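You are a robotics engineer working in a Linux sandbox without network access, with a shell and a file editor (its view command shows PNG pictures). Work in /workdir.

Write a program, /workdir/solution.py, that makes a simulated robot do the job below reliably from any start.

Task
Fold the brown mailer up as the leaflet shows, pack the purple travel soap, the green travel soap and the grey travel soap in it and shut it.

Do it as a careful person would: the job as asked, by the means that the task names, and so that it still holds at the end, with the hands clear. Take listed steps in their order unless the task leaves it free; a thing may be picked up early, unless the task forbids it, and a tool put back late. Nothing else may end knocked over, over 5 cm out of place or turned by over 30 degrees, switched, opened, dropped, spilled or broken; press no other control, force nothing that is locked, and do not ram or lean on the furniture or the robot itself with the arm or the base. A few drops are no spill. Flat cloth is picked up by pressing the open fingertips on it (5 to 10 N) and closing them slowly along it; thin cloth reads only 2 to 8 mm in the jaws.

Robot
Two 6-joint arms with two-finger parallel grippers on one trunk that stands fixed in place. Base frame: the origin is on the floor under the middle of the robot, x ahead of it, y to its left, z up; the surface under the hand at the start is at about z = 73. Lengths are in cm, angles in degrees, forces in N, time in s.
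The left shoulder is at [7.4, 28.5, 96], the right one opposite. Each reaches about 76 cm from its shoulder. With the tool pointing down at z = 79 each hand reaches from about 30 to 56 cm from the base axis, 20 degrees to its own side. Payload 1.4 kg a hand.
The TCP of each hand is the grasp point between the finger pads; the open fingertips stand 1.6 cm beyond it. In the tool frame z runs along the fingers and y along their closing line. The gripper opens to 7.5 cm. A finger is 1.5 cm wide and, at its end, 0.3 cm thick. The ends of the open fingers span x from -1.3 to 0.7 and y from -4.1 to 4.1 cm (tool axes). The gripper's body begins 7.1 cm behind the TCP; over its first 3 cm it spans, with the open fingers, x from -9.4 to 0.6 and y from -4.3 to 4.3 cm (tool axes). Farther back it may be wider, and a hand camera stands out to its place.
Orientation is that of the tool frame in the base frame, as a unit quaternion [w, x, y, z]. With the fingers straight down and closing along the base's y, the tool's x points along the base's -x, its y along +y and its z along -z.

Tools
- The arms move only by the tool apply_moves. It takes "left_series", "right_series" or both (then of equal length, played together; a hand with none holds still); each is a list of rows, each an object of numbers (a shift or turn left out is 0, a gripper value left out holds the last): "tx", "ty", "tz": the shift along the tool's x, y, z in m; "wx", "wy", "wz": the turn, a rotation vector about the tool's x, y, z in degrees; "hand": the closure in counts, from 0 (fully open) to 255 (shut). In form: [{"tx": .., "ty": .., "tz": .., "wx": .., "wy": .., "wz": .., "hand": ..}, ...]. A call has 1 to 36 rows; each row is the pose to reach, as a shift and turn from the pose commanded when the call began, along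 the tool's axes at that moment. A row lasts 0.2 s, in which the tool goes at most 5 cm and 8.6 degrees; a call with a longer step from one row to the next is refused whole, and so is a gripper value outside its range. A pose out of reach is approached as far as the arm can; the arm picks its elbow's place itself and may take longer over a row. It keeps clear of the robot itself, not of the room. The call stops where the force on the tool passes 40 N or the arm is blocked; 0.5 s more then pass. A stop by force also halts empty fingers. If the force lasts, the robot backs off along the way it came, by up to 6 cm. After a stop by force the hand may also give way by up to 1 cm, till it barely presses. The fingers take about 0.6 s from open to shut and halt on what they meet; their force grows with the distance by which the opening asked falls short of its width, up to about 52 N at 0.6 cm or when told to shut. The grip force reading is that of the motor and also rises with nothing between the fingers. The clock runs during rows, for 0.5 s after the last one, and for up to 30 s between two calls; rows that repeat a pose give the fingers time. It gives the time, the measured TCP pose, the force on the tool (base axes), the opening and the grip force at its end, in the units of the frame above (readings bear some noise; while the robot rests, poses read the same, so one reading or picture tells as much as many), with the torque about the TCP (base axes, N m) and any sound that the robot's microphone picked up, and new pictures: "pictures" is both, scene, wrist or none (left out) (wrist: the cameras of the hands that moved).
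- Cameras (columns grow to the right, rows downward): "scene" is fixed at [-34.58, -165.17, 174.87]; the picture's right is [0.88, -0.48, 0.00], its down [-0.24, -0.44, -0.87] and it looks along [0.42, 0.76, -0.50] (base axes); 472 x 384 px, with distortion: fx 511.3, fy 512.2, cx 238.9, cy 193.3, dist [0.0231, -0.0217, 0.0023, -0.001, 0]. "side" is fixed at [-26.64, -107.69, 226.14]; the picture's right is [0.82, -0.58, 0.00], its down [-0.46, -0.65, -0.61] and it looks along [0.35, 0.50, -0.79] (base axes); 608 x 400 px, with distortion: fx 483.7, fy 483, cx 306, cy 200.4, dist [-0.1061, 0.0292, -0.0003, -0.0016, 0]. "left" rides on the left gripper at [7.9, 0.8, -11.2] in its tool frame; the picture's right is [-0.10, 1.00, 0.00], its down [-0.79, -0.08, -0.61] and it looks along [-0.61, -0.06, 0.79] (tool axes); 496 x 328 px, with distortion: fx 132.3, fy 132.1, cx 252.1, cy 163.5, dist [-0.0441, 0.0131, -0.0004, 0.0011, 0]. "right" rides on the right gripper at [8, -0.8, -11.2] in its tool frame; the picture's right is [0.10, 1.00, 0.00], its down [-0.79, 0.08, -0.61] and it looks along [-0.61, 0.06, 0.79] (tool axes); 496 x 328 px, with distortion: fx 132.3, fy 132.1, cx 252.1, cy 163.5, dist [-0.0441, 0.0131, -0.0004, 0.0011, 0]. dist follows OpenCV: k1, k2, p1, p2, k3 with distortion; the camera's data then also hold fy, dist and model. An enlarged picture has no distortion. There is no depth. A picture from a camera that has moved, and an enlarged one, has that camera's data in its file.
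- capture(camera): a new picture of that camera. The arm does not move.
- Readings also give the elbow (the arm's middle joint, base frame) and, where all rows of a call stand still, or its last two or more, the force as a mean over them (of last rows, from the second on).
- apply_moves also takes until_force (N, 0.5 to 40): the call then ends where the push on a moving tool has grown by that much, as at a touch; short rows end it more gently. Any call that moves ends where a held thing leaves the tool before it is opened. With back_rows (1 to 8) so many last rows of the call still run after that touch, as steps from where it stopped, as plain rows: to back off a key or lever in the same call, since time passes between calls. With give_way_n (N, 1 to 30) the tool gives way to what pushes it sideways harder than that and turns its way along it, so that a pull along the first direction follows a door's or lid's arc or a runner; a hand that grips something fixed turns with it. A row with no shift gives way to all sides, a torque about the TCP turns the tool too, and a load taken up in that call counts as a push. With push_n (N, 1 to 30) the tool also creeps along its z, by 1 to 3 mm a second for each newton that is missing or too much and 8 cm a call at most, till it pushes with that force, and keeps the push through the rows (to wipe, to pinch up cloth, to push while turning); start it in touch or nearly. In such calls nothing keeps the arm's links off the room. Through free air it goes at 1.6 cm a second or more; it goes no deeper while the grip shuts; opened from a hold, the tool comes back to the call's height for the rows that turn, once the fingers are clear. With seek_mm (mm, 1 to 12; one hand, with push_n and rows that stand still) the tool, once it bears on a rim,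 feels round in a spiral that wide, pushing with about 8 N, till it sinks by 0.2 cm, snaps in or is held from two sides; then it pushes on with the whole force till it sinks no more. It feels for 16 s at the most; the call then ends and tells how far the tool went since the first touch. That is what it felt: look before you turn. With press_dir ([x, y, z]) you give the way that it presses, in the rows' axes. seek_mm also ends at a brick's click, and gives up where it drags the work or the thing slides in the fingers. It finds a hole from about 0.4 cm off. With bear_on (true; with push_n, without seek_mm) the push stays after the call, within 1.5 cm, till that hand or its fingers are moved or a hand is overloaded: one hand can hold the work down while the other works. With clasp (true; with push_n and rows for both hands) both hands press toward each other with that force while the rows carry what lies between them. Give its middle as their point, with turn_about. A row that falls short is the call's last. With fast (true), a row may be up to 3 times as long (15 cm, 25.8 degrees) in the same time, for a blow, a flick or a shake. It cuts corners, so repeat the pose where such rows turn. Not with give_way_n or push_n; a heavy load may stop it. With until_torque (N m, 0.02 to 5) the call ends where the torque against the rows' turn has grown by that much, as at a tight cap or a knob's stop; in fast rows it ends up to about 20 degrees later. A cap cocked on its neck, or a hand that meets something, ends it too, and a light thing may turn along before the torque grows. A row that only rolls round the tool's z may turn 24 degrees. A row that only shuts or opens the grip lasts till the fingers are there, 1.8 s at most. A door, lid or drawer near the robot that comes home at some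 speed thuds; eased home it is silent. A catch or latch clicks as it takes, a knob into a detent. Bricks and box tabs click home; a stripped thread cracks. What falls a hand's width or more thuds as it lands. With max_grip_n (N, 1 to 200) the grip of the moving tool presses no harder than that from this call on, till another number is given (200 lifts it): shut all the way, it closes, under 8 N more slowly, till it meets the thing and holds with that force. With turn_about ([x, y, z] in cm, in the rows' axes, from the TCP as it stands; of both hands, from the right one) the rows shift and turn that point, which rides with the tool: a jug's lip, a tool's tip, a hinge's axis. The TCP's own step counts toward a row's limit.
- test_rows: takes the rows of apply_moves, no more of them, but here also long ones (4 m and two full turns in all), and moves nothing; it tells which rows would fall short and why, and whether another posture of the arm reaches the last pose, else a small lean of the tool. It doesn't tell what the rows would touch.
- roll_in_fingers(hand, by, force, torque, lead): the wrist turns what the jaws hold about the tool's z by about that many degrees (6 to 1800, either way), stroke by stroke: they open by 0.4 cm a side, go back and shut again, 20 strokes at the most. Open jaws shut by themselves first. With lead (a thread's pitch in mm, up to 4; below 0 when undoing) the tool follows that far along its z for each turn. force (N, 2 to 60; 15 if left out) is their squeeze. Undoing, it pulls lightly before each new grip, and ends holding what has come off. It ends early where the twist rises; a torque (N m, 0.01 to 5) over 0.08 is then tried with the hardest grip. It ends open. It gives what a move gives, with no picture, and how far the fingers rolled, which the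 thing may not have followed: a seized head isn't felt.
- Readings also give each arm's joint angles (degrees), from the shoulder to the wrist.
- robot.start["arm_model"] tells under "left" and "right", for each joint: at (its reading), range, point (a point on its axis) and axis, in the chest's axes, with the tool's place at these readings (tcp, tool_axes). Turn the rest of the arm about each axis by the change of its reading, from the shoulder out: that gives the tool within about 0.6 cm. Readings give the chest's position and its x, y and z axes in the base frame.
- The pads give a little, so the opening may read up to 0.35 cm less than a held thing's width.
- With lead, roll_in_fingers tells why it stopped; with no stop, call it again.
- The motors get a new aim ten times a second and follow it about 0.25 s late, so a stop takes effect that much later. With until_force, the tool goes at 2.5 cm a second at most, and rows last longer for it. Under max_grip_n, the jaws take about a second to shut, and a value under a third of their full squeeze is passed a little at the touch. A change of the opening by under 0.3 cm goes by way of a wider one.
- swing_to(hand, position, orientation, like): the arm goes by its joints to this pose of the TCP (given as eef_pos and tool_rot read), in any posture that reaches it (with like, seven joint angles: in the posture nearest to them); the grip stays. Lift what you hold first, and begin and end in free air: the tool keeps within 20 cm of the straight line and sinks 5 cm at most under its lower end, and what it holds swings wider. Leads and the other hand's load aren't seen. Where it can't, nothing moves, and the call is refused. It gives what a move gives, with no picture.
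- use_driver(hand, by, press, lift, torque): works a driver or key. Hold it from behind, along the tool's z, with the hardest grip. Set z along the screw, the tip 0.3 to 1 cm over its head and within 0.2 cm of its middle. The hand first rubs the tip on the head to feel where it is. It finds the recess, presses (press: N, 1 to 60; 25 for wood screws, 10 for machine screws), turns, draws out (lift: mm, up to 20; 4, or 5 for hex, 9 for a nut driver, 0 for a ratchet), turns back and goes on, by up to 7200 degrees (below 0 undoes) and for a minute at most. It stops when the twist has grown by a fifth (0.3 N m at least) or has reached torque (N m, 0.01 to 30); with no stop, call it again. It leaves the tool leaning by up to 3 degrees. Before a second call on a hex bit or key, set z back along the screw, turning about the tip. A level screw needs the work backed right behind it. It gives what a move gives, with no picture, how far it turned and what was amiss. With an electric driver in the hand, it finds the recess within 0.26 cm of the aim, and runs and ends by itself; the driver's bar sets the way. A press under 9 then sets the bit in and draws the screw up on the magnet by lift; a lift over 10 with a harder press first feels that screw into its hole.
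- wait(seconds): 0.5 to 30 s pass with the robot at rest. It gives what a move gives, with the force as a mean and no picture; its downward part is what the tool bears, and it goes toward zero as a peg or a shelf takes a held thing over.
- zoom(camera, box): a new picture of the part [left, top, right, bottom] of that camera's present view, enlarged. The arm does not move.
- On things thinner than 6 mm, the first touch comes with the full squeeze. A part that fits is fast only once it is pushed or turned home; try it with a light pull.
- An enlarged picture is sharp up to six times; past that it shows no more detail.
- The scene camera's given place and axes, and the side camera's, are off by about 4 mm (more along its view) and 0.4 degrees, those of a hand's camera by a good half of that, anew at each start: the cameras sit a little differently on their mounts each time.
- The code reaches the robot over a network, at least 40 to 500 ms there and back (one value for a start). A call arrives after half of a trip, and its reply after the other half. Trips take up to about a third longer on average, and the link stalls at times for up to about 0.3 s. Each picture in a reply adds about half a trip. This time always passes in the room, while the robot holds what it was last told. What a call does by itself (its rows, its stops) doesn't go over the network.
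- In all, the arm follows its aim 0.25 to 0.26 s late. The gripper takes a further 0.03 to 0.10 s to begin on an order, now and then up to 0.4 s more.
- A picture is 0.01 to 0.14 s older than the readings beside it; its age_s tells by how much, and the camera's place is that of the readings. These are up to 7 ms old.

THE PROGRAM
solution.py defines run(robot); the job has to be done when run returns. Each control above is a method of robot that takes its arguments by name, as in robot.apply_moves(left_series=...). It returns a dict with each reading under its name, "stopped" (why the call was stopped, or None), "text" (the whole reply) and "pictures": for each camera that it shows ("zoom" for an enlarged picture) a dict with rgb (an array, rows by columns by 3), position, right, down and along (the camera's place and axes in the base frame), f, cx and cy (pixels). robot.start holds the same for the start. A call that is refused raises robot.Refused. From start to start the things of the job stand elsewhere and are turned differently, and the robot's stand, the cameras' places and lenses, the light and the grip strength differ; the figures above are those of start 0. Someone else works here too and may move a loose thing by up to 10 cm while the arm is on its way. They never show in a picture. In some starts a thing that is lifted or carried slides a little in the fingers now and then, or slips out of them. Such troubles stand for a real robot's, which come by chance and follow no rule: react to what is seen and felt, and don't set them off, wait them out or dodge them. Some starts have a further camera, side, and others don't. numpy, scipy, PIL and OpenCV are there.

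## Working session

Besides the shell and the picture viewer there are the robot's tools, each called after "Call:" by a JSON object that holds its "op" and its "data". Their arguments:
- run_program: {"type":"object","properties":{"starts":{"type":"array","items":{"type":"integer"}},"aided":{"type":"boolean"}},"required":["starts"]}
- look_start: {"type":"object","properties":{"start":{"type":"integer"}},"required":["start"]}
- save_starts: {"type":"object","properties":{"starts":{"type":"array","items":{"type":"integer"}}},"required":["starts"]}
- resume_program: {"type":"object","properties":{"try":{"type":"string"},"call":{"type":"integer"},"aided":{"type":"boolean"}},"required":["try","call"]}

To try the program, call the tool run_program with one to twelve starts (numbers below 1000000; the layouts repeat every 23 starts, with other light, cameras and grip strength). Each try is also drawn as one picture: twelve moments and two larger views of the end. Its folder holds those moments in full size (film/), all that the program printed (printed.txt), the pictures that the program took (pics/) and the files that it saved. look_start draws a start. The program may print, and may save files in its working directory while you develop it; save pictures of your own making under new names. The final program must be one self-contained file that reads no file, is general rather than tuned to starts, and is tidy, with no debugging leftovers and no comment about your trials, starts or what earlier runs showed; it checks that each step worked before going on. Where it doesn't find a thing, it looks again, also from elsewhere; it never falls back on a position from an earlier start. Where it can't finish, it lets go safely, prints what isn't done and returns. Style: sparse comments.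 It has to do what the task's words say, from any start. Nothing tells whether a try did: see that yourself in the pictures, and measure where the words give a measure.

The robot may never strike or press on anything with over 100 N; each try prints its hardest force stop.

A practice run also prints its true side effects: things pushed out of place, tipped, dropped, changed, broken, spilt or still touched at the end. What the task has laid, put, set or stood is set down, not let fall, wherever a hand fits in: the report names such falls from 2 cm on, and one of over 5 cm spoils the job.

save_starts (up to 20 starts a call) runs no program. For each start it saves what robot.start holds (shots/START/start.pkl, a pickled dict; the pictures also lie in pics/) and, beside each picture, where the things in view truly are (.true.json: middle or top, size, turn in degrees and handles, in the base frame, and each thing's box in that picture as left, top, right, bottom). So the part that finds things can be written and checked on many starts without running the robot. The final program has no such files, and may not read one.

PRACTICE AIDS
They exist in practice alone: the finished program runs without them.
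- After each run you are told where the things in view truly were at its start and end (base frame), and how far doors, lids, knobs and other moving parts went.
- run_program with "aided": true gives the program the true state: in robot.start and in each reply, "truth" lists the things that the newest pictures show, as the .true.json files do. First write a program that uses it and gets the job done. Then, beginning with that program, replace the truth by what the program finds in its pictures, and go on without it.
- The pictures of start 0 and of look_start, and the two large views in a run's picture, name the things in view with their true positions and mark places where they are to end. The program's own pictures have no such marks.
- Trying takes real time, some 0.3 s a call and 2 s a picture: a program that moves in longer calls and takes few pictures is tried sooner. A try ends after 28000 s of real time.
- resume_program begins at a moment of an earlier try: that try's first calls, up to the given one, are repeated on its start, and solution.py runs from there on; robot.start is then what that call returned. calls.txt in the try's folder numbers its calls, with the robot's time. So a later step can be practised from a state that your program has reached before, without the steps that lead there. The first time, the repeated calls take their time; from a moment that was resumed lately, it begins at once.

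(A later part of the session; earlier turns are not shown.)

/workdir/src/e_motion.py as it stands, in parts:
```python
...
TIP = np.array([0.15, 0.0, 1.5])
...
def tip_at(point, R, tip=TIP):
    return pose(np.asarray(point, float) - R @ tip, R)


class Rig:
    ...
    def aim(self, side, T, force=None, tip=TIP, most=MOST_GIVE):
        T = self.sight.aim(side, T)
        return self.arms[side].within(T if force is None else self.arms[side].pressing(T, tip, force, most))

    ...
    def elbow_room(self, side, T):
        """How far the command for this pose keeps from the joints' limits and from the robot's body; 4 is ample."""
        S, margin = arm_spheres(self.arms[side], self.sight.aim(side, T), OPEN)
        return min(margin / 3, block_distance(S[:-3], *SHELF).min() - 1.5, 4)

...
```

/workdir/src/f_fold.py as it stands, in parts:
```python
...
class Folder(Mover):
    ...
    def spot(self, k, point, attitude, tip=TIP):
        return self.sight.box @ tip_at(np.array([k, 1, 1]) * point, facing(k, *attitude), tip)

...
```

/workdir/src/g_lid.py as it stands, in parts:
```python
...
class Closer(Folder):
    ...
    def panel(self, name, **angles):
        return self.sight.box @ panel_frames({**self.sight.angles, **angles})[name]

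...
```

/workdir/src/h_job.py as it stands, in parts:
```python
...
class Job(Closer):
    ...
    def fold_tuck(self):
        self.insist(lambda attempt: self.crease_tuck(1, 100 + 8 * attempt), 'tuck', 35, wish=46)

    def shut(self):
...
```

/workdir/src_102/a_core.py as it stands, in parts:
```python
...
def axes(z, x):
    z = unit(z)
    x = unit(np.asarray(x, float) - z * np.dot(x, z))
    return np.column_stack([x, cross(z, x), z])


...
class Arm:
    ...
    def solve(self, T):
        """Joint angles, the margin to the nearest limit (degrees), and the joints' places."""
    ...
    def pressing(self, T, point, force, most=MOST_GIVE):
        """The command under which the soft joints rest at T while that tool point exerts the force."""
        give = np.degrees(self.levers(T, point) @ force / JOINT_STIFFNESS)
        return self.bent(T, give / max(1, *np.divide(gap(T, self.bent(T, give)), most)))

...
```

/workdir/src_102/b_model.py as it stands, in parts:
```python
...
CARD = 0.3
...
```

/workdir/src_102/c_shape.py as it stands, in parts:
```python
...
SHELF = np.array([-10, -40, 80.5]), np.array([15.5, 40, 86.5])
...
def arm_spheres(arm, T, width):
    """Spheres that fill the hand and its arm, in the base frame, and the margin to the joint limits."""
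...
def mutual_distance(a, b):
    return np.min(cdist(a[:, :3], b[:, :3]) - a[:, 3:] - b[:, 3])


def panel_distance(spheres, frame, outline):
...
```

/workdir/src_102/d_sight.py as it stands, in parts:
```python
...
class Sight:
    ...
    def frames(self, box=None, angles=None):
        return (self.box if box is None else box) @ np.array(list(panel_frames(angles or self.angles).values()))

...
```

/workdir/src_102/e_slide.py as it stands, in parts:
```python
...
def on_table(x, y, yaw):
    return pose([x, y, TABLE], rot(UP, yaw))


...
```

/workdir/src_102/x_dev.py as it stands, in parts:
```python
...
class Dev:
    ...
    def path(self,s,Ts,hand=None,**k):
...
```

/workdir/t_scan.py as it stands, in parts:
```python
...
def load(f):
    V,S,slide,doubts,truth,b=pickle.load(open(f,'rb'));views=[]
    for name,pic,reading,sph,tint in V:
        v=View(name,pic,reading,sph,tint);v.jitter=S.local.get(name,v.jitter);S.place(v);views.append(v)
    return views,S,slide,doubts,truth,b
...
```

```bash
cd /workdir; cat > t_tk.py <<'E'
import sys;sys.path.insert(0,'src')
from x_lab import *
np.set_printoptions(precision=1,suppress=True,linewidth=200)
for s in (50,51,53,56,60,54,59,61,48):
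    n,j=pickle.load(open('runs/103_start%d/fold_tuck.pkl'%s,'rb'))
    a=j.sight.angles;k=1
    def pinch(angle,d=3.5):
        return j.panel('tuck',tuck=angle)@tip_at([k*2,23.18+d,CARD/2],axes([-0.8*k,-1,0],[k,0,0]))
    C=j.sight.aim('right',pinch(100));A=j.arms['right']
    P=A.pressing(C,TIP,-4*j.panel('lid')[:3,1])
    print(s,j.sight.box[:2,3],'back %.0f lid %.0f tuck %.0f'%(a['back'],a['lid'],a['tuck']),A.solve(C)[0],A.solve(P)[0],'%.1f'%A.solve(P)[1],'room %.1f'%j.elbow_room('right',pinch(100)))
    try:
        n,j=pickle.load(open('runs/103_start%d/shut.pkl'%s,'rb'));a=j.sight.angles
        print('      after back %.0f lid %.0f tuck %.0f'%(a['back'],a['lid'],a['tuck']))
    except Exception: pass
print(A.range.T,A.crank,A.upper,A.fore,A.wrist,SHELF)
E
python3 t_tk.py; grep -n "^47[67] \|^479 \|^481 " runs/103_start59/calls.txt | cut -c1-260; cat src/c_shape.py | sed -n 1,53p; sed -n 1,20p src/a_core.py
```

```text
50 [39.6 -1. ] back 86 lid -13 tuck -1 [ 40.3  33.8 147.1 -83.7  90.8 -88.2] [ 40.5  35.1 148.2 -78.   90.1 -87.2] 10.0 room 1.4
      after back 87 lid -12 tuck 53
51 [39.9 -1. ] back 87 lid -17 tuck 0 [ 41.   30.2 145.4 -76.6  91.3 -81.8] [ 41.3  31.5 146.5 -71.   90.5 -80.8] 17.0 room 3.8
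      after back 87 lid -17 tuck 54
53 [39.5 -0.7] back 89 lid -14 tuck -0 [ 42.5  34.9 148.1 -91.3  94.7 -85.9] [ 42.7  36.1 149.1 -85.7  94.2 -84.9] 2.3 room -1.1
      after back 89 lid -13 tuck 53
56 [39.7 -1.1] back 87 lid -11 tuck -1 [ 41.7  36.9 147.7 -88.1  94.2 -88.6] [ 41.9  38.2 148.7 -82.4  93.6 -87.5] 5.6 room -0.0
      after back 87 lid -9 tuck 53
60 [39.9 -0.9] back 88 lid -10 tuck 0 [ 42.3  38.1 147.9 -92.1  93.6 -87.2] [ 42.5  39.4 148.8 -86.4  93.1 -86.2] 1.6 room -1.4
      after back 86 lid -5 tuck 50
54 [39.  -1.2] back 87 lid -13 tuck -0 [ 42.1  33.6 149.1 -85.6  94.3 -84.9] [ 42.4  34.8 150.1 -80.   93.7 -83.8] 8.0 room 0.8
      after back 84 lid -2 tuck 48
59 [39.5 -0.8] back 90 lid -15 tuck 0 [ 43.4  34.4 149.6 -93.3  93.6 -84.7] [ 43.6  35.7 150.5 -87.7  93.1 -83.7] 0.3 room -1.8
      after back 84 lid -3 tuck 46
61 [39.8 -1.1] back 90 lid -12 tuck -1 [ 42.7  38.2 149.7 -96.4  93.  -88.3] [ 42.9  39.4 150.6 -90.7  92.6 -87.3] -2.7 room -2.8
      after back 85 lid -3 tuck 51
48 [39.  -0.4] back 92 lid -8 tuck -1 [  47.4   45.1  150.7 -110.3   97.4  -92.2] [  47.5   46.3  151.4 -104.7   97.3  -91.2] -16.7 room -7.4
[[-148.  -88.    2.  -88.    2. -118.]
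 [ 173.  118.  175.   88.  178.  118.]] 13.737900457208468 26.402751750527823 25.220537266283607 [ -4.4   0.  -16.6] (array([-10. , -40. ,  80.5]), array([15.5, 40. , 86.5]))
476:476 835.0 s apply_moves
477:477 839.6 s apply_moves
479:479 851.7 s apply_moves
481:481 854.3 s apply_moves
from b_model import *

SHELF = np.array([-10, -40, 80.5]), np.array([15.5, 40, 86.5])


@lru_cache(maxsize=None)
def hand_spheres(width):
    """Spheres (x, y, z, radius) that fill the gripper, in the tool frame."""
    out = []
    for z in (1.4, 0.8, 0.1, -0.7, -1.6, -2.6, -3.8, -5.2, -6.6):
        r = np.interp(-z, [-1.6, 1.3, 5.3], [0.16, 0.38, 1.15])
        heel = np.interp(-z, [-1.6, 2.7, 4.2], [-0.45, -4.6, -9.2])
        for x in np.linspace(0.75 - r, heel + r, 2 + int((0.7 - heel - 2 * r) / (0.4 + r))):
            out += [(x, k * (width / 2 + r), z, r) for k in (1, -1)]
    out += [(x, y, -8.6, 1.4) for x in np.linspace(-8, -0.5, 5) for y in np.linspace(-2.9, 2.9, 4)]
    out += [(-4.4, 0, z, 3.0) for z in (-11, -13.5, -16, -18.5)] + [(-8, 0, -11.5, 1.6)]
    out += [(x, 0, -12, 0.9) for x in (-0.5, 1.2, 2.9, 4.6, 6.2)] + [(8.3, 0, -11.7, 2.2)]
    return np.array(out)


def arm_spheres(arm, T, width):
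    """Spheres that fill the hand and its arm, in the base frame, and the margin to the joint limits."""
    _, margin, (shoulder, elbow, p4, w) = arm.solve(T)
    hand = hand_spheres(round(float(width), 1))
    lat = np.cross(UP, unit((w - arm.base) * [1, 1, 0]))
    motor = np.cross(lat, unit(w - p4))
    links = [(*(w - d * motor), 3.2) for d in (4, 7)] + [(*p4, 3.8), (*(p4 + w) / 2, 3.5)]
    links += [(*(p4 + s * (elbow - p4)), 3.6) for s in np.linspace(0.15, 1, 6)]
    links += [(*(elbow + s * (shoulder - elbow)), 4.0) for s in (0.2, 0.4, 0.6)]
    return np.vstack([np.column_stack([apply(T, hand[:, :3]), hand[:, 3]]), links]), margin


def block_distance(spheres, low, high):
    d = np.maximum(low - spheres[:, :3], spheres[:, :3] - high)
    return np.linalg.norm(np.maximum(d, 0), axis=1) + np.minimum(d.max(1), 0) - spheres[:, 3]


def mutual_distance(a, b):
    return np.min(cdist(a[:, :3], b[:, :3]) - a[:, 3:] - b[:, 3])


def panel_distance(spheres, frame, outline):
    p = apply(inv(frame), spheres[:, :3])
    e = np.roll(outline, -1, 0) - outline
    d = p[:, None, :2] - outline
    t = np.clip(np.sum(d * e, 2) / np.sum(e * e, 1), 0, 1)
    side = np.linalg.norm(d - t[..., None] * e, axis=2).min(1) * ~inside(outline, p[:, :2])
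    return np.hypot(side, p[:, 2] - CARD / 2) - CARD / 2 - spheres[:, 3]


def prism_distance(spheres, outline, height):
    aside, above = beyond(outline, spheres), spheres[:, 2] - TABLE - height
    return np.min(np.hypot(aside.clip(0), above.clip(0)) - spheres[:, 3])
import re
from copy import copy
from functools import lru_cache
from types import SimpleNamespace
import numpy as np
import cv2
from scipy.spatial.transform import Rotation as Rot
from scipy.ndimage import gaussian_filter, map_coordinates
from scipy.spatial.distance import cdist

SIDES = ('left', 'right')
UP = np.array([0.0, 0.0, 1.0])
TABLE = 73.0
JOINT_STIFFNESS = np.array([80.0, 80, 80, 10, 10, 10])
MOST_GIVE = 10.5, 18.0
JOINT_FRICTION = np.array([0.3, 0.55, 0.5, 0.06, 0.06, 0.06])


def unit(v):
    v = np.asarray(v, float)
```

```bash
cd /workdir; cat src/f_fold.py
```

```text
from e_slide import *

SIDE_OF = {1: 'right', -1: 'left'}
LETTER = {1: 'R', -1: 'L'}
PALM = np.array([0.6, 0, -7.1])


def on_wall(k, angle, x, r, off):
    """A point of the front (k = -1) or back wall: r from its crease, off outside its middle plane."""
    c, s = np.cos(np.radians(angle)), np.sin(np.radians(angle))
    return np.array([x, k * (5.4 + r * c + off * s), CARD / 2 + r * s - off * c])


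class Folder(Mover):
    """The single folds. Poses are written for the box's right side; k = -1 mirrors them."""

    def tool(self, k, point, z, x, tip=TIP):
        m = np.array([k, 1, 1])
        return self.sight.box @ tip_at(m * point, axes(m * z, m * x), tip)

    def push(self, k, force):
        return self.sight.box[:3, :3] @ (np.array([k, 1, 1]) * force)

    def pry_pose(self, x, lean, height):
        R = rot([1, 0, 0], 2.2)
        return self.tool(1, [x, -5.55, height], R @ [-lean, 0, -1], R @ [1, 0, 0], [0.55, -3.85, 1.5])

    def pry(self, x, lean, rise):
        """One fingertip pins the front crease; the other grips the wall's edge and lifts it a little, by friction."""
        arm, axis, out = self.arms['right'], -self.sight.box[:3, 0], -self.sight.box[:3, 1]

        def tip(which=1.0):
            return np.array([0.55, -which * (self.width('right') / 2 + 0.1), 1.5])

        def bear(T, which, force=20):
            return arm.within(arm.pressing(T, tip(which), -force * UP))

        def state(tag):
            self.note(tag, self.tip_in_box('right', tip()).round(2), self.tip_in_box('right', tip(-1)).round(2), self.width('right'))

        self.travel('right', self.pry_pose(x, lean, 2.5 + self.sight.angles['front'] / 9), OPEN)
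        box = self.sight.box
        self.look(0.7, {'front': 3}, SIDES)
        if gap(box, self.sight.box)[0] > 2.5:
            raise Trouble('the blank has been moved')
        self.settle('right', self.pry_pose(x, lean, 1.3))
        self.move('right', [pose(-UP) @ self.command['right'], bear(self.sight.aim('right', self.pry_pose(x, lean, 0.1)), 0.3)], speed=0.7)
        for left in (2, 1, 0):
            for _ in range(2):
                self.move('right', [bear(self.reading('right'), 0.3)])
            self.jaws('right', 5.0, grip=11)
            state('shut')
            short = OPEN - self.width('right')
            if not (left and 0.5 < short < 1.8):
                break
            T = self.reading('right')
            raised, step = turn(apply(T, tip(-1)), axis, -4) @ T, pose(-out * short / 2)
            self.move('right', [bear(raised, -1, 14), bear(step @ raised, -1, 14)], [5.0, OPEN], speed=0.8)
            self.move('right', [bear(step @ T, 0.3)], speed=0.8)
        T, width = self.reading('right'), self.width('right')
        self.move('right', [bear(turn(apply(T, tip()), axis, a) @ T, 1) for a in np.linspace(0, rise, 7)])
        self.brace = 'right', self.where('right'), -20 * UP, tip()
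        state('rolled')
        self.mark('rolled')
        return width - 0.5 < self.width('right') > 5.5

    def lift_front(self, rise):
        """The left hand slides a finger under the pried edge and bends the wall half up."""
        attitude, opening = (92, 22, 90), 5.0
        tip = TIP - [0, np.sign(facing(-1, *attitude)[2, 1]) * (opening / 2 + 0.15), 0]
        x, lean = max(((x, lean) for lean in (0.6, 0.45, 0.3, 0.17) for x in (5, 2.7)),
                      key=lambda option: self.elbow_room('right', self.pry_pose(*option, 2.5)))
        self.travel('left', self.spot(-1, [8.5, -16.5, 1.5], attitude, tip), opening)
        if self.pry(x, lean, rise):
            self.lead(-1, [[8.5, y, z] for y, z in ((-15.5, 0.3), (-14.5, 0.15), (-10.6, 0.15))], attitude,
                      [0 * UP, -2 * UP, [0, 1, -1.5]], 0.8, tip)
            self.mark('under', 'left', tip)
            self.jaws('right', OPEN)
            self.bend('left', self.wall_stage(-1, -1, 8.5, {0: attitude}, 5.7, tip), np.linspace(14, 68, 5), 3, tip)
            self.lead(-1, [[8.5, -16, 3]], attitude, tip=tip)
            self.sight.angles['front'] = 35
        self.move('right', [self.aim('right', self.pry_pose(x, lean, 0.3))], OPEN, 2.5)
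        self.move('right', [self.aim('right', self.pry_pose(x, lean, height)) for height in (3, 7)], speed=2.5)

    def spot(self, k, point, attitude, tip=TIP):
        return self.sight.box @ tip_at(np.array([k, 1, 1]) * point, facing(k, *attitude), tip)

    def lead(self, k, path, attitude, force=(0, 0, 0), speed=1.2, tip=TIP):
        """Leads the fingertips through points of the box's frame."""
        side = SIDE_OF[k]
        attitude, force = np.broadcast_to(attitude, (len(path), 3)), np.broadcast_to(force, (len(path), 3))
        return self.move(side, [self.aim(side, self.spot(k, p, a, tip), self.push(k, f), tip) for p, a, f in zip(path, attitude, force)],
                         speed=speed)

    def hold(self, k, spot, attitude, force, height=1.0):
        point = np.array([*spot, CARD])
        back = -slant(*attitude[:2])
        self.travel(SIDE_OF[k], self.spot(k, point + height * UP + 3 * back, attitude), 0)
        self.lead(k, [point + height * UP], attitude)
        self.lead(k, [point - 0.2 * UP, point], attitude, [0 * UP, -force * UP], 0.5)
        self.held = k, point, attitude
        self.brace = SIDE_OF[k], self.spot(k, point, attitude), -force * UP, TIP

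    def unhold(self):
        k, point, attitude = self.held
        self.lead(k, [point, point + UP - 5 * slant(*attitude[:2])], attitude)

    def tip_in_box(self, side, tip=TIP):
        return apply(inv(self.sight.box) @ self.where(side), tip)

    def press(self, side, stages, speed=1.2, openings=None, tip=TIP):
        """Leads one hand through poses at which it exerts forces, while the holding hand bears against them."""
        holder, T, force, point = self.brace
        return self.together({side: [self.aim(side, P, f, tip) for P, f in stages],
                              holder: [self.aim(holder, T, force - f * [1, 1, 0], point) for _, f in stages]},
                             {} if openings is None else {side: openings}, speed)

    def lag_behind(self, side, T, tip, normal):
        """How far the fingertip has fallen short of T along the normal, and the force that makes up for most of that."""
        lag = (apply(T, tip) - apply(self.where(side), tip)) @ normal
        return lag, 0.7 * lag / (normal @ np.linalg.solve(self.arms[side].stiffness(T, tip), normal))

    def bend(self, side, stage, angles, dwell, tip=TIP, limit=16):
        """Folds a panel against a load that is learnt on the way. stage(angle) gives pose, normal and expected load."""
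        extra = 0.0
        for angle in np.r_[angles, [angles[-1]] * 4]:
            T, normal, load = stage(angle)
            self.press(side, [(T, normal * (load + extra))], tip=tip)
            lag, more = self.lag_behind(side, T, tip, normal)
            self.note(round(angle), self.tip_in_box(side, tip).round(1), round(lag, 2), round(load + extra, 1), self.tip_in_box(other(side)).round(1))
            if angle == angles[-1] and lag < 0.2:
                break
            extra = np.clip(extra + np.clip(more, -2, 2), -load, limit - load)
        self.wait(dwell)
        self.mark('peak')
        back = [stage(a) for a in np.linspace(angle, 0.6 * angle - 15, 9)]
        self.press(side, [(T, n * (load + extra) * max(0, 1 - i / 6)) for i, (T, n, _) in enumerate(back)], tip=tip)

    def wall_stage(self, k, wall, x, attitudes, r=6.1, tip=TIP):
        def stage(angle):
            attitude = [np.interp(angle, list(attitudes), v) for v in zip(*attitudes.values())]
            normal = self.push(k, on_wall(wall, angle, 0, 0, 0) - on_wall(wall, angle, 0, 0, 1))
            return self.spot(k, on_wall(wall, angle, x, r, 0.35), attitude, tip), normal, 2 + angle / 25
        return stage

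    def under_lid(self):
        rest, presser, rod = self.sight.angles['front'], (85, 66, 0), (75 - heading(self.sight.box), 18, 90)
        arc = [on_wall(-1, a, 0, 5.3, -0.25) for a in np.linspace(rest + 8, 0, 7)]
        self.travel('right', self.spot(1, [4, 32, 3], rod), 0)
        self.travel('left', self.spot(-1, arc[0] + 4 * UP, presser), 0)
        self.lead(-1, arc[:1], presser)
        self.lead(-1, arc, presser, np.outer(np.linspace(0, 4, 7), -UP), 0.3)
        self.lead(1, [[1.5, 15.5, 2.2]], rod)
        self.mark('under', 'right')
        self.lead(-1, arc[::-1] + [arc[0] + 3 * UP], presser, speed=0.8)
        self.hold(-1, (-1, -1.5), (90, 52, 90), 17, 3)
        self.mark('holding', 'left')

    def bend_front(self, y, attitude, peak, dwell):
        x = max((2.5, 0, -2.5), key=lambda x: self.elbow_room('right', self.spot(1, [x, y, CARD], attitude)))
        self.hold(1, (x, y), attitude, 15)
        stage = self.wall_stage(-1, -1, 5 - x, {30: (95, 19, 90), 95: (97, 21, 90), 148: (105, 30, 90)})
        start = self.sight.angles['front'] - 6
        self.travel('left', pose(-3 * self.sight.box[:3, 1]) @ stage(start)[0], 0)
        self.bend('left', stage, np.linspace(start, peak, 2 + int((peak - start) / 14)), dwell)
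        self.sight.angles['front'] = max(start, 0.62 * (peak - 14))
        self.lead(-1, [[5 - x, -13, 5]], (95, 22, 90))
        self.mark('front')
        self.lead(1, [[x, y, CARD], [x, 0.8 * y, 4], [x + 0.5, 0.3 * y, 11]], attitude, speed=2)

    def grip_front(self, k, dip=65, x=4.5):
        side, attitude = SIDE_OF[k], (180, dip, 0)
        x = max((x, 2.5, -2.5), key=lambda x: min(2.5, self.elbow_room(side, self.spot(k, [x, -5.4, 4.5], attitude))))
        grasp = self.spot(k, [x, -5.4, 4.5], attitude)
        self.travel(side, self.spot(k, [x, -6, 9], attitude), 4.5)
        self.lead(k, [[x, -5.8, 4.5]], attitude)
        self.move(side, [self.aim(side, grasp)], 0, grip=200)
        self.wait(1)
        self.gripped = side, inv(self.sight.box) @ grasp

    def shift_box(self, goal, press=1.5, lean=0):
        side, grasp = self.gripped
        box, grasp = self.sight.box, turn([0, -5.4, 0], [1, 0, 0], lean) @ grasp
        self.move(side, [self.aim(side, blend(box, goal, u) @ grasp, -press * UP) for u in np.linspace(0, 1, 7)[1:]])
        self.sight.box = goal
        self.brace = side, goal @ grasp, -press * UP, TIP

    def let_go(self):
        (side, grasp), self.gripped = self.gripped, None
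        self.jaws(side, 3.5)
        self.move(side, [self.aim(side, pose(5 * UP) @ self.sight.box @ grasp)])

    def fold_ear(self, k, wall, peak=150):
        name = ('ear_b' if wall > 0 else 'ear_f') + LETTER[k]
        angle, start = self.sight.angles['back' if wall > 0 else 'front'], min(self.sight.angles[name], 20)

        def attitude(a):
            return np.interp(a, [30, 110], [165, 148]) if wall > 0 else 172, 27, 90

        def point(a, r=3.7, off=0.6):
            c, s = np.cos(np.radians(a)), np.sin(np.radians(a))
            return on_wall(wall, angle, 10 + r * c + off * s, 1.3, off * c - r * s)

        def stage(a, load):
            return self.spot(k, point(a), attitude(a)), self.push(k, unit(point(a, off=0) - point(a))) * load

        self.travel(SIDE_OF[k], self.spot(k, point(start, 7, 3), attitude(0)), 0)
        self.lead(k, [point(start, 3.7, 2.5), point(start)], attitude(0))
        self.mark('at ear', SIDE_OF[k])
        self.press(SIDE_OF[k], [stage(a, np.clip(a / 20, 0, 2.5)) for a in np.linspace(start, peak, 12)])
        self.wait(3)
        self.mark('ear peak', SIDE_OF[k])
        self.press(SIDE_OF[k], [stage(a, 0) for a in (110, 90, 70)])
        self.lead(k, [point(40, 5.5), point(30, 8)], attitude(0), speed=2)
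        self.sight.angles[name] = 83

    def jaw_pose(self, k, point, dip, opening=0, lean=27):
        """The hand points in at the side wall, jaws above each other, with the lower fingertip at the point."""
        z = slant(180, dip) + [0, np.tan(np.radians(lean)), 0]
        return self.tool(k, point, z, np.array([0, -1.0, 0]), TIP - [0, k * (opening / 2 + 0.15), 0])

    def under_side(self, k):
        side, flat = SIDE_OF[k], self.sight.box
        self.travel(side, self.jaw_pose(k, [29, -3.5, 1.5], 24), 0)
        self.shift_box(flat @ turn([-k * 10.33, 0, 0], [0, -k, 0], 16), 0)
        tilted, self.sight.box = self.sight.box, flat
        self.mark('tilt')
        self.move(side, [self.aim(side, self.jaw_pose(k, [21, -2, 1.3], 23))])
        self.sight.box = tilted
        self.shift_box(flat, 9, 8)
        self.mark('lowered', side)

    def side_sweep(self, k, stages, y=-0.5, lean=27):
        """stages: the outer wall's angle, the lower fingertip's height on it, the hand's dip, its push and its opening."""
        poses = []
        for angle, r, dip, load, opening in stages:
            c, s = np.cos(np.radians(angle)), np.sin(np.radians(angle))
            poses.append((self.jaw_pose(k, [10.33 + r * c + 0.3 * s, y, 0.15 + r * s - 0.3 * c], dip, opening, lean),
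                          self.push(k, [-s * load, 0, c * load])))
        self.press(SIDE_OF[k], poses, openings=[s[-1] for s in stages])
        self.mark(str(stages[-1]), SIDE_OF[k])

    def raise_side(self, k):
        side = SIDE_OF[k]
        self.side_sweep(k, [(12, 8, 23, 1, 0), (20, 6.2, 23, 1, 0), (40, 6, 23, 2, 0), (60, 6, 24, 2, 0), (75, 6, 25, 2.5, 0), (90, 6, 27, 3, 0)])

    def leave_side(self, k):
        self.side_sweep(k, [(70, 6, 25, 1.5, 0), (50, 6, 23, 0.5, 0), (35, 7, 23, 0, 0)])
        self.move(SIDE_OF[k], [self.aim(SIDE_OF[k], self.jaw_pose(k, [23, -1, 4], 24))], speed=3)
        self.sight.angles['outer' + LETTER[k]] = 38

    def roll_side(self, k):
        """Rolls the inner wall over between the open jaws."""
        side, self.clicks = SIDE_OF[k], 0
        self.travel(side, self.jaw_pose(k, [23, -1, 2], 24), 0)
        self.side_sweep(k, [(15, 8.5, 24, 0, 0), (25, 6.5, 24, 0, 2), (45, 5.5, 24, 0.5, 6), (60, 5.5, 24, 1, 6), (75, 5.5, 26, 1.5, 6),
                            (90, 5.5, 30, 2, 6), (90, 5.5, 45, 2, 6), (90, 5.5, 65, 2, 6)])
        self.side_sweep(k, [(90, 5.5, 78, 2, 6.6), (90, 4.3, 90, 1, 6.2), (90, 3, 90, 0, 5.2), (90, 2, 90, 0, 3.9)], 1.0, 32)
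        self.side_sweep(k, [(90, 1.5, 90, 0, 2.4), (90, 1.3, 90, 0, 1.6)], 1.5, 36)
        self.sight.angles.update({'outer' + LETTER[k]: 90, 'top' + LETTER[k]: 80, 'inner' + LETTER[k]: 100,
                                  'ear_f' + LETTER[k]: 90, 'ear_b' + LETTER[k]: 90})

    def bear_on_side(self, k, force, opening, grip=None):
        side, seat = SIDE_OF[k], self.jaw_pose(k, [10.33, 1.5, 1.3], 90, 0.4, 36)
        self.move(side, [self.aim(side, seat, -force * UP, PALM, (13, 22))], opening, 0.8, grip)
        self.brace = side, seat, -force * UP, TIP
        self.mark('f%d %s' % (force, opening), side)

    def clamp_side(self, k):
        self.bear_on_side(k, 0, 0, 200)
        self.bear_on_side(k, 0, 1.4)
        self.bear_on_side(k, 8, 1.4)
        self.bear_on_side(k, 8, 0, 20)

    def seat_side(self, k):
        """Presses the top down with the palm; the tabs click as the jaws let the inner wall slide. Tells whether they did."""
        self.bear_on_side(k, 28, 0)
        self.bear_on_side(k, 28, 1.4)
        self.bear_on_side(k, 8, 1.4)
        self.bear_on_side(k, 8, 0, 30)
        if self.clicks >= 2:
            self.locked.add(k)
            self.sight.angles.update({'top' + LETTER[k]: 90, 'inner' + LETTER[k]: 90})
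        return k in self.locked

    def free_side(self, k):
        side = SIDE_OF[k]
        self.bear_on_side(k, 0, 2.4 if k in self.locked else 4.5)
        T = self.where(side)
        self.move(side, [self.aim(side, pose(d * UP - d * T[:3, 2] / 2) @ T) for d in (2, 7)], speed=2)
        if k not in self.locked:
            self.sight.angles.update({'outer' + LETTER[k]: 51, 'top' + LETTER[k]: 42, 'inner' + LETTER[k]: 66})

    def pinch_back_ear(self, k):
        side, angle = SIDE_OF[k], self.sight.angles['back']

        def pinch(x, r=2.5):
            return self.jaw_pose(k, on_wall(1, angle, x + 0.15, r, -3.0), 90, 0, 12)

        self.travel(side, pinch(11, 9), 4.5)
        self.move(side, [self.aim(side, T) for T in (pinch(11), pinch(10))], [4.5, 2])
        self.jaws(side, 0)
        self.brace = side, pinch(10), 0 * UP, TIP

    def right_back_wall(self):
        """Draws the back wall upright by the ear that is pinched."""
        side, T, *rest = self.brace
        box = self.sight.box
        T = box @ turn([0, 5.4, 0], [1, 0, 0], 89 - self.sight.angles['back']) @ inv(box) @ T
        self.move(side, [self.aim(side, T)])
        self.brace, self.sight.angles['back'] = (side, T, *rest), 88
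        self.mark('back', side)

    def mark(self, *a):
        pass

    def note(self, *a):
        pass
```

```bash
cd /workdir; cat > t_tk.py <<'E'
import sys;sys.path.insert(0,'src')
from x_lab import *
np.set_printoptions(precision=1,suppress=True,linewidth=200)
n,j=pickle.load(open('runs/103_start59/fold_tuck.pkl','rb'))
k=1;A=j.arms['right'];L=j.arms['left']
def pinch(angle,d=3.5,sl=0.8,x=2):
    return j.panel('tuck',tuck=angle)@tip_at([k*x,23.18+d,CARD/2],axes([-sl*k,-1,0],[k,0,0]))
j.sight.angles.update(back=90,wingL=86,wingR=90)
for bx,by in ((40,-1),(42,1),(43,1),(44,1),(45,1)):
  j.sight.box=on_table(bx,by,-90)
  for lid in (-8,-15,-22):
    j.sight.angles['lid']=lid
    print(bx,by,lid,'start room %.1f'%j.elbow_room('right',pinch(30,8)),'peak room',[round(j.elbow_room('right',pinch(p)),1) for p in (100,108,116)],end=' | ')
    for x,dip in ((4.5,65),(6.5,65),(6.5,50)):
        G=j.spot(-1,[x,-5.4,4.5],(180,dip,0));S=arm_spheres(L,G,0.3)[0]
        d=min(mutual_distance(S,arm_spheres(A,pinch(a,dd),w)[0]) for a,dd,w in ((30,8,7.5),(60,10,4),(60,3.5,4),(80,3.5,.3),(100,3.5,.3),(112,3.5,.3)))
        card=min(panel_distance(arm_spheres(L,G,3.5)[0],F,p[3]).min() for nm,F,p in zip(PANELS,j.sight.frames(),PANELS.values()) if nm not in('front',))
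        print('arm %.1f card %.1f room %.1f'%(d,card,j.elbow_room('left',G)),end=' | ')
    print()
E
python3 t_tk.py; cat src/e_slide.py
```

```text
40 -1 -8 start room 4.0 peak room [np.float64(-6.6), np.float64(-10.9), np.float64(-14.2)] | arm -1.8 card 1.3 room 4.0 | arm -0.4 card 0.9 room 4.0 | arm 2.1 card -0.2 room 4.0 | 
40 -1 -15 start room 4.0 peak room [np.float64(-1.6), np.float64(-6.6), np.float64(-10.7)] | arm -1.6 card 1.8 room 4.0 | arm -0.1 card 0.9 room 4.0 | arm 2.2 card -0.2 room 4.0 | 
40 -1 -22 start room 4.0 peak room [np.float64(3.4), np.float64(-2.0), np.float64(-6.8)] | arm -1.5 card 2.6 room 4.0 | arm 0.1 card 0.9 room 4.0 | arm 2.1 card -0.2 room 4.0 | 
42 1 -8 start room 4.0 peak room [np.float64(-4.5), np.float64(-8.7), np.float64(-11.9)] | arm -1.8 card 1.3 room 4.0 | arm -0.4 card 0.9 room 4.0 | arm 2.1 card -0.2 room 4.0 | 
42 1 -15 start room 4.0 peak room [np.float64(0.1), np.float64(-4.6), np.float64(-8.6)] | arm -1.6 card 1.8 room 4.0 | arm -0.1 card 0.9 room 4.0 | arm 2.2 card -0.2 room 4.0 | 
42 1 -22 start room 3.0 peak room [4, np.float64(-0.3), np.float64(-4.8)] | arm -1.5 card 2.6 room 4.0 | arm 0.1 card 0.9 room 4.0 | arm 2.1 card -0.2 room 4.0 | 
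43 1 -8 start room 4.0 peak room [np.float64(-4.1), np.float64(-8.1), np.float64(-11.3)] | arm -1.8 card 1.3 room 4.0 | arm -0.4 card 0.9 room 4.0 | arm 2.1 card -0.2 room 4.0 | 
43 1 -15 start room 4.0 peak room [np.float64(0.5), np.float64(-4.1), np.float64(-8.0)] | arm -1.6 card 1.8 room 4.0 | arm -0.1 card 0.9 room 4.0 | arm 2.2 card -0.2 room 4.0 | 
43 1 -22 start room 2.0 peak room [4, np.float64(0.1), np.float64(-4.3)] | arm -1.5 card 2.6 room 4.0 | arm 0.1 card 0.9 room 4.0 | arm 2.1 card -0.2 room 4.0 | 
44 1 -8 start room 4.0 peak room [np.float64(-3.6), np.float64(-7.6), np.float64(-10.7)] | arm -1.8 card 1.3 room 4.0 | arm -0.4 card 0.9 room 4.0 | arm 2.1 card -0.2 room 4.0 | 
44 1 -15 start room 4.0 peak room [np.float64(0.9), np.float64(-3.6), np.float64(-7.5)] | arm -1.6 card 1.8 room 4.0 | arm -0.1 card 0.9 room 4.0 | arm 2.2 card -0.2 room 4.0 | 
44 1 -22 start room 0.9 peak room [4, np.float64(0.6), np.float64(-3.8)] | arm -1.5 card 2.6 room 4.0 | arm 0.1 card 0.9 room 4.0 | arm 2.1 card -0.2 room 4.0 | 
45 1 -8 start room 4.0 peak room [np.float64(-3.1), np.float64(-7.0), np.float64(-10.2)] | arm -1.8 card 1.3 room 4.0 | arm -0.4 card 0.9 room 4.0 | arm 2.1 card -0.2 room 4.0 | 
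45 1 -15 start room 4.0 peak room [np.float64(1.4), np.float64(-3.1), np.float64(-6.9)] | arm -1.6 card 1.8 room 4.0 | arm -0.1 card 0.9 room 4.0 | arm 2.2 card -0.2 room 4.0 | 
45 1 -22 start room -0.2 peak room [4, np.float64(1.1), np.float64(-3.2)] | arm -1.5 card 2.6 room 4.0 | arm 0.1 card 0.9 room 4.0 | arm 2.1 card -0.2 room 4.0 | 
from e_motion import *

OUTWARD = {'left': 1, 'right': -1}
SURVEY = [([38, 33, 100], [0.4, 0, -1], [-1, 0, 0]), ([42, 18, 101], [0.25, -0.25, -1], [-0.2, 1, 0]),
          ([33, 48, 101], [0.25, 0.2, -1], [-1, -0.4, 0])]
SURE = 0.42


def heading(T):
    return np.degrees(np.arctan2(T[1, 0], T[0, 0]))


def wrap(degrees):
    return (degrees + 180) % 360 - 180


def on_table(x, y, yaw):
    return pose([x, y, TABLE], rot(UP, yaw))


def slant(azimuth, dip):
    a, d = np.radians([azimuth, dip])
    return np.array([np.cos(a) * np.cos(d), np.sin(a) * np.cos(d), -np.sin(d)])


def facing(k, azimuth, dip, roll):
    """A hand's axes: it points along the slant, and its camera is rolled away from below. k = -1 mirrors it."""
    R = axes(slant(azimuth, dip), slant(azimuth, dip + 90)) @ rot(UP, roll)
    return axes(R[:, 2] * [k, 1, 1], R[:, 0] * [k, 1, 1])


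class Mover(Rig):
    """Finds the things, and slides them about on the table."""
    lag = 7.0

    def raise_hand(self, side, point, z, x):
        m = np.array([1, OUTWARD[side], 1])
        self.travel(side, pose(m * point, axes(m * z, m * x)))

    def park(self, side):
        self.raise_hand(side, [33, 31, 93], [0.35, -0.35, -1], [-1, 0.5, 0])

    def park_both(self):
        try:
            self.park('left')
        except Trouble:
            self.park('right')
            self.park('left')
        else:
            self.park('right')

    def withdraw(self, side):
        """Lets go of what the hand holds or presses, and draws it back."""
        if self.reading(side)[2, 3] > TABLE + 26:
            return
        self.move(side, [self.reading(side)], speed=2.5)
        if self.reply[side + '_grip_force'] > 3 and self.width(side) > 0.08:
            self.jaws(side, min(OPEN, self.width(side) + 2))
        T = self.reading(side)
        self.move(side, [self.arms[side].within(pose(up * UP - back * T[:3, 2]) @ T) for up, back in ((0.7, 3), (4, 5))])

    def look_over_table(self, station):
        for side in sorted(SIDES, key=lambda s: -OUTWARD[s] * self.where(s)[1, 3]):
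            self.raise_hand(side, *station)
        return [self.capture(side) for side in SIDES]

    def survey(self):
        views = list(self.lenses.values())
        for count, station in enumerate(SURVEY):
            views += self.look_over_table(station)
            if count == 0:
                views += [self.capture(name) for name in self.fixed]
                continue
            fit = self.sight.fit(views, 2.0, {}, self.sight.search(views))
            if fit.share < 0.55:
                continue
            self.sight.accept(fit)
            self.table, self.stands = chart_table([v for v in views if v.name in SIDES], footprints(self.sight.frames()))
            found = {kind: find_soap(views, kind, self.table) for kind in SOAPS}
            self.soaps = {kind: soap for kind, (soap, score) in found.items() if score > SURE}
            if len(self.soaps) == len(SOAPS):
                return
        raise Trouble('the mailer or one of the soaps was not found')

    def look_at_soap(self, side, kind):
        """Measures a soap anew, from nearby if it is still there. Tells how far off it was."""
        was = self.soaps[kind][:3, 3]
        corners = np.pad(disc(was, 9), ((0, 0), (0, 1)), constant_values=was[2])
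        soap, score = find_soap(self.pictures([side], corners), kind, disc(was, 4))
        if score < SURE:
            soap = self.seek_soap(side, kind)
        self.soaps[kind] = soap
        return np.linalg.norm(soap[:3, 3] - was)

    def check_soaps(self):
        views = self.look_over_table(SURVEY[0])
        for kind, was in self.soaps.items():
            soap, score = find_soap(views, kind, disc(was[:3, 3], 13))
            if score > SURE and gap(soap, was)[0] > 2:
                self.soaps[kind] = soap

    def seek_soap(self, side, kind):
        views = []
        for station in [None] + SURVEY:
            if station:
                self.raise_hand(side, *station)
            views += [self.capture(name) for name in ([side] if station else self.lenses)]
            soap, score = find_soap(views, kind, self.table)
            if score > SURE + 0.1:
                break
        if score < SURE:
            raise Trouble('the %s soap is nowhere to be seen' % kind)
        return soap

    def easiest(self, side, points):
        """The axes in which this hand best brings its fingertips to all of these points, and the room that it has then."""
        clearances = self.room_check(side, 0)
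        k, out = OUTWARD[side], np.mean(points, 0) - self.arms[side].base
        azimuth = np.degrees(np.arctan2(out[1], out[0]))
        options = [facing(1, azimuth, dip, k * roll) for dip, roll in ((65, 0), (55, 0), (47, 0), (78, 0), (78, 60), (78, -60), (88, 85), (88, -85))]

        def room(R):
            c = np.array([clearances(tip_at(p + h * UP, R)) for p in points for h in (0, 3)])
            return min(c[:, [0, 2]].min(), c[1::2, 4:].min() + 2, 4)
        return max(((R, room(R)) for R in options), key=lambda option: option[1])

    def stroke(self, thing, goal, fingers, force=6.0):
        """Presses fingertips on a thing and draws it along the table. fingers: each hand's spot on the thing, and its axes."""
        spots, level = {s: spot for s, (spot, _) in fingers.items()}, {s: apply(thing, spot)[2] for s, (spot, _) in fingers.items()}

        def play(stages, speed=1.2):
            self.together({s: [self.aim(s, tip_at(p, R), -f * force * UP) for p, f in stages(s)] for s, (_, R) in fingers.items()}, speed=speed)

        def tips():
            return {s: np.r_[apply(self.where(s), TIP)[:2], level[s]] for s in fingers}

        play(lambda s: [(apply(thing, spots[s]), f) for f in (0, 1)], 0.4)
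        spots = {s: apply(inv(thing), p) for s, p in tips().items()}
        count = 2 + int(max(np.multiply(gap(thing, goal), [1, 0.2])))
        play(lambda s: [(apply(blend(thing, goal, u), spots[s]), 1) for u in np.linspace(0, 1, count)])
        aims = {s: apply(goal, spots[s]) for s in fingers}
        for _ in range(4):
            miss = {s: apply(goal, spots[s]) - p for s, p in tips().items()}
            if max(map(np.linalg.norm, miss.values())) < 0.6:
                break
            play(lambda s: [(aims[s] + u * miss[s], 1) for u in (0.33, 0.67, 1)])
            aims = {s: aims[s] + miss[s] for s in fingers}
        now = tips()
        play(lambda s: [(aims[s] + u * (now[s] - aims[s]), 1) for u in (0.3, 0.6, 1)]
             + [(now[s] + h * UP, f) for h, f in ((0, 0.5), (0, 0), (1.5, 0), (4, 0))])

    def soap_side(self, kind):
        return SIDES[int(self.soaps[kind][1, 3] < 0)]

    def soap_places(self, kind, keep_off):
        """Free places for a soap near its arm, the best first, and whether it can slide to each."""
        soap, base = self.soaps[kind], self.arms[self.soap_side(kind)].base
        others = [soap_outline(F) for name, F in self.soaps.items() if name != kind]
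        fixed = footprints(self.sight.frames()) + self.stands
        xy = grid((26, -70), (68, 70), soap[2, 3], 1.5).reshape(-1, 3)
        reach = np.linalg.norm((xy - base)[:, :2], axis=1)
        room = np.min([-beyond(self.table, xy) - 7.5, distance(others, xy) - 9.5, distance(fixed, xy) - 8,
                       distance(keep_off, xy) - 6.5, reach - 24, (60 if keep_off else 42) - reach], 0)
        xy, reach = xy[room > 0], reach[room > 0]
        shift = xy - soap[:3, 3]
        rim = apply(soap, np.array([[x, y, 0] for x in (-1, -0.3, 0.3, 1) for y in (-1, 0, 1)]) * SOAP / 2)
        steps = np.linspace(0, 1, 12)[:, None] * shift[:, None]
        along = distance(others + fixed, steps[:, :, None] + rim).min(2)
        need = np.minimum(along[:, :1] - 0.3 + 0.1 * np.linalg.norm(steps, axis=2), 2)
        slides = np.all(along > need, 1)
        order = np.argsort(np.linalg.norm(shift, axis=1) + 0.8 * (reach - 43).clip(0) + 25 * ~slides)
        return list(zip(xy[order], slides[order]))

    def slide_soap(self, kind, place):
        side, soap, top = self.soap_side(kind), self.soaps[kind], (SOAP[2] / 2 - 0.05) * UP
        R, _ = self.easiest(side, [soap[:3, 3] + top, place + top])
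        self.travel(side, tip_at(soap[:3, 3] + top + 3.5 * UP, R), 0)
        if self.look_at_soap(side, kind) < 2:
            goal = pose(place, self.soaps[kind][:3, :3])
            self.stroke(self.soaps[kind], goal, {side: (top, R)}, 5)
            self.soaps[kind] = goal
            self.look_at_soap(side, kind)

    def flat_room(self, box):
        """How far the flat blank, at this pose, is from the leaflet and from the robot's column."""
        return distance(self.stands + [disc(np.zeros(2), 7.5)], apply(box, EDGE_POINTS)).min()

    def work_place(self):
        """Where the blank lies while its front and back walls are raised."""
        def cost(box):
            rim = apply(box, [[x, y, 0] for x in (-10.5, 10.5) for y in (-5.4, 5.4)])
            return (abs(box[0, 3] - 43) + 2 * abs(box[1, 3] - np.interp(box[0, 3], [37, 43], [2, 6])) + 5 * max(0, 3 - self.flat_room(box))
                    + 4 * max(0, 1 + beyond(self.table, rim).max()))
        return min((on_table(x, y, -168) for x in range(34, 49) for y in range(0, 11, 2)), key=cost)

    def next_stroke(self, box, goal):
        angle = np.clip(wrap(heading(goal) - heading(box)), -58, 58)

        def cost(end):
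            room = min(self.flat_room(blend(box, end, u)) for u in np.linspace(0.15, 1, 7))
            return (abs(wrap(heading(goal) - heading(end))) / 4 + 0.7 * gap(end, goal)[0] + 20 * max(0, min(2.5, self.flat_room(box)) - room)
                    + 20 * max(0, 11 + beyond(self.table, end[:3, 3])) + 2 * max(0, gap(box, end)[0] - 20))
        middles = [goal[:2, 3] + [dx, dy] for dx in (0, -2, -4, -7, -10, 3) for dy in (0, (box - goal)[1, 3] / 2)]
        return min((on_table(*m, heading(box) + share * angle) for m in middles for share in (1, 0.6, 0.3, 0)), key=cost)

    def sweep(self, goal):
        """What the blank will pass over on its way to the goal."""
        box, covered = self.sight.box, []
        for _ in range(5):
            end = self.next_stroke(box, goal)
            for u in np.linspace(0, 1, 2 + int(max(np.divide(gap(box, end), [4, 9])))):
                covered += footprints(self.sight.frames(blend(box, end, u)))
            box = end
            if max(gap(box, goal)) < 0.1:
                break
        return covered

    def drag_blank(self, end):
        """One stroke with a fingertip of each hand. The blank lags in the turn, so the hands go that much farther."""
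        box = self.sight.box
        angle = wrap(heading(end) - heading(box))
        fingers, starts = {}, {}
        for side in SIDES:
            spots = [box[:3, :3].T @ rot(UP, OUTWARD[side] * bearing - angle / 2) @ [11, 0, 0.25] for bearing in (90, 70, 50)]
            spot, R, _ = max(((spot, *self.easiest(side, [apply(blend(box, end, u), spot) for u in (0, 0.5, 1.15)])) for spot in spots),
                             key=lambda option: min(option[2], 3.3))
            fingers[side], starts[side] = (spot, R), tip_at(apply(box, spot) + 3 * UP, R)
        room = {s: mutual_distance(arm_spheres(self.arms[s], starts[s], 0)[0], self.spheres(other(s))) for s in SIDES}
        first = max(SIDES, key=room.get)
        if room[first] < 4:
            self.park(other(first))
        for side in (first, other(first)):
            self.travel(side, starts[side], 0)
        self.look()
        if max(np.divide(gap(box, self.sight.box), [1.3, 8])) > 1:
            return
        beyond_end = np.clip(1.2 * angle, -self.lag, self.lag)
        end = end @ turn([0, 0, 0], UP, beyond_end)
        for share in (1, 0.8, 0.6, 0.4, 0.2):
            stop = blend(box, end, share)
            if mutual_distance(*(arm_spheres(self.arms[s], tip_at(apply(stop, spot), R), 0)[0] for s, (spot, R) in fingers.items())) > 3:
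                break
        self.stroke(box, stop, fingers)
        self.sight.box = stop @ turn([0, 0, 0], UP, -beyond_end)
        self.look(2.5)
        self.lag = np.clip(0.85 * abs(wrap(heading(stop) - heading(self.sight.box))), 5, 14)
```

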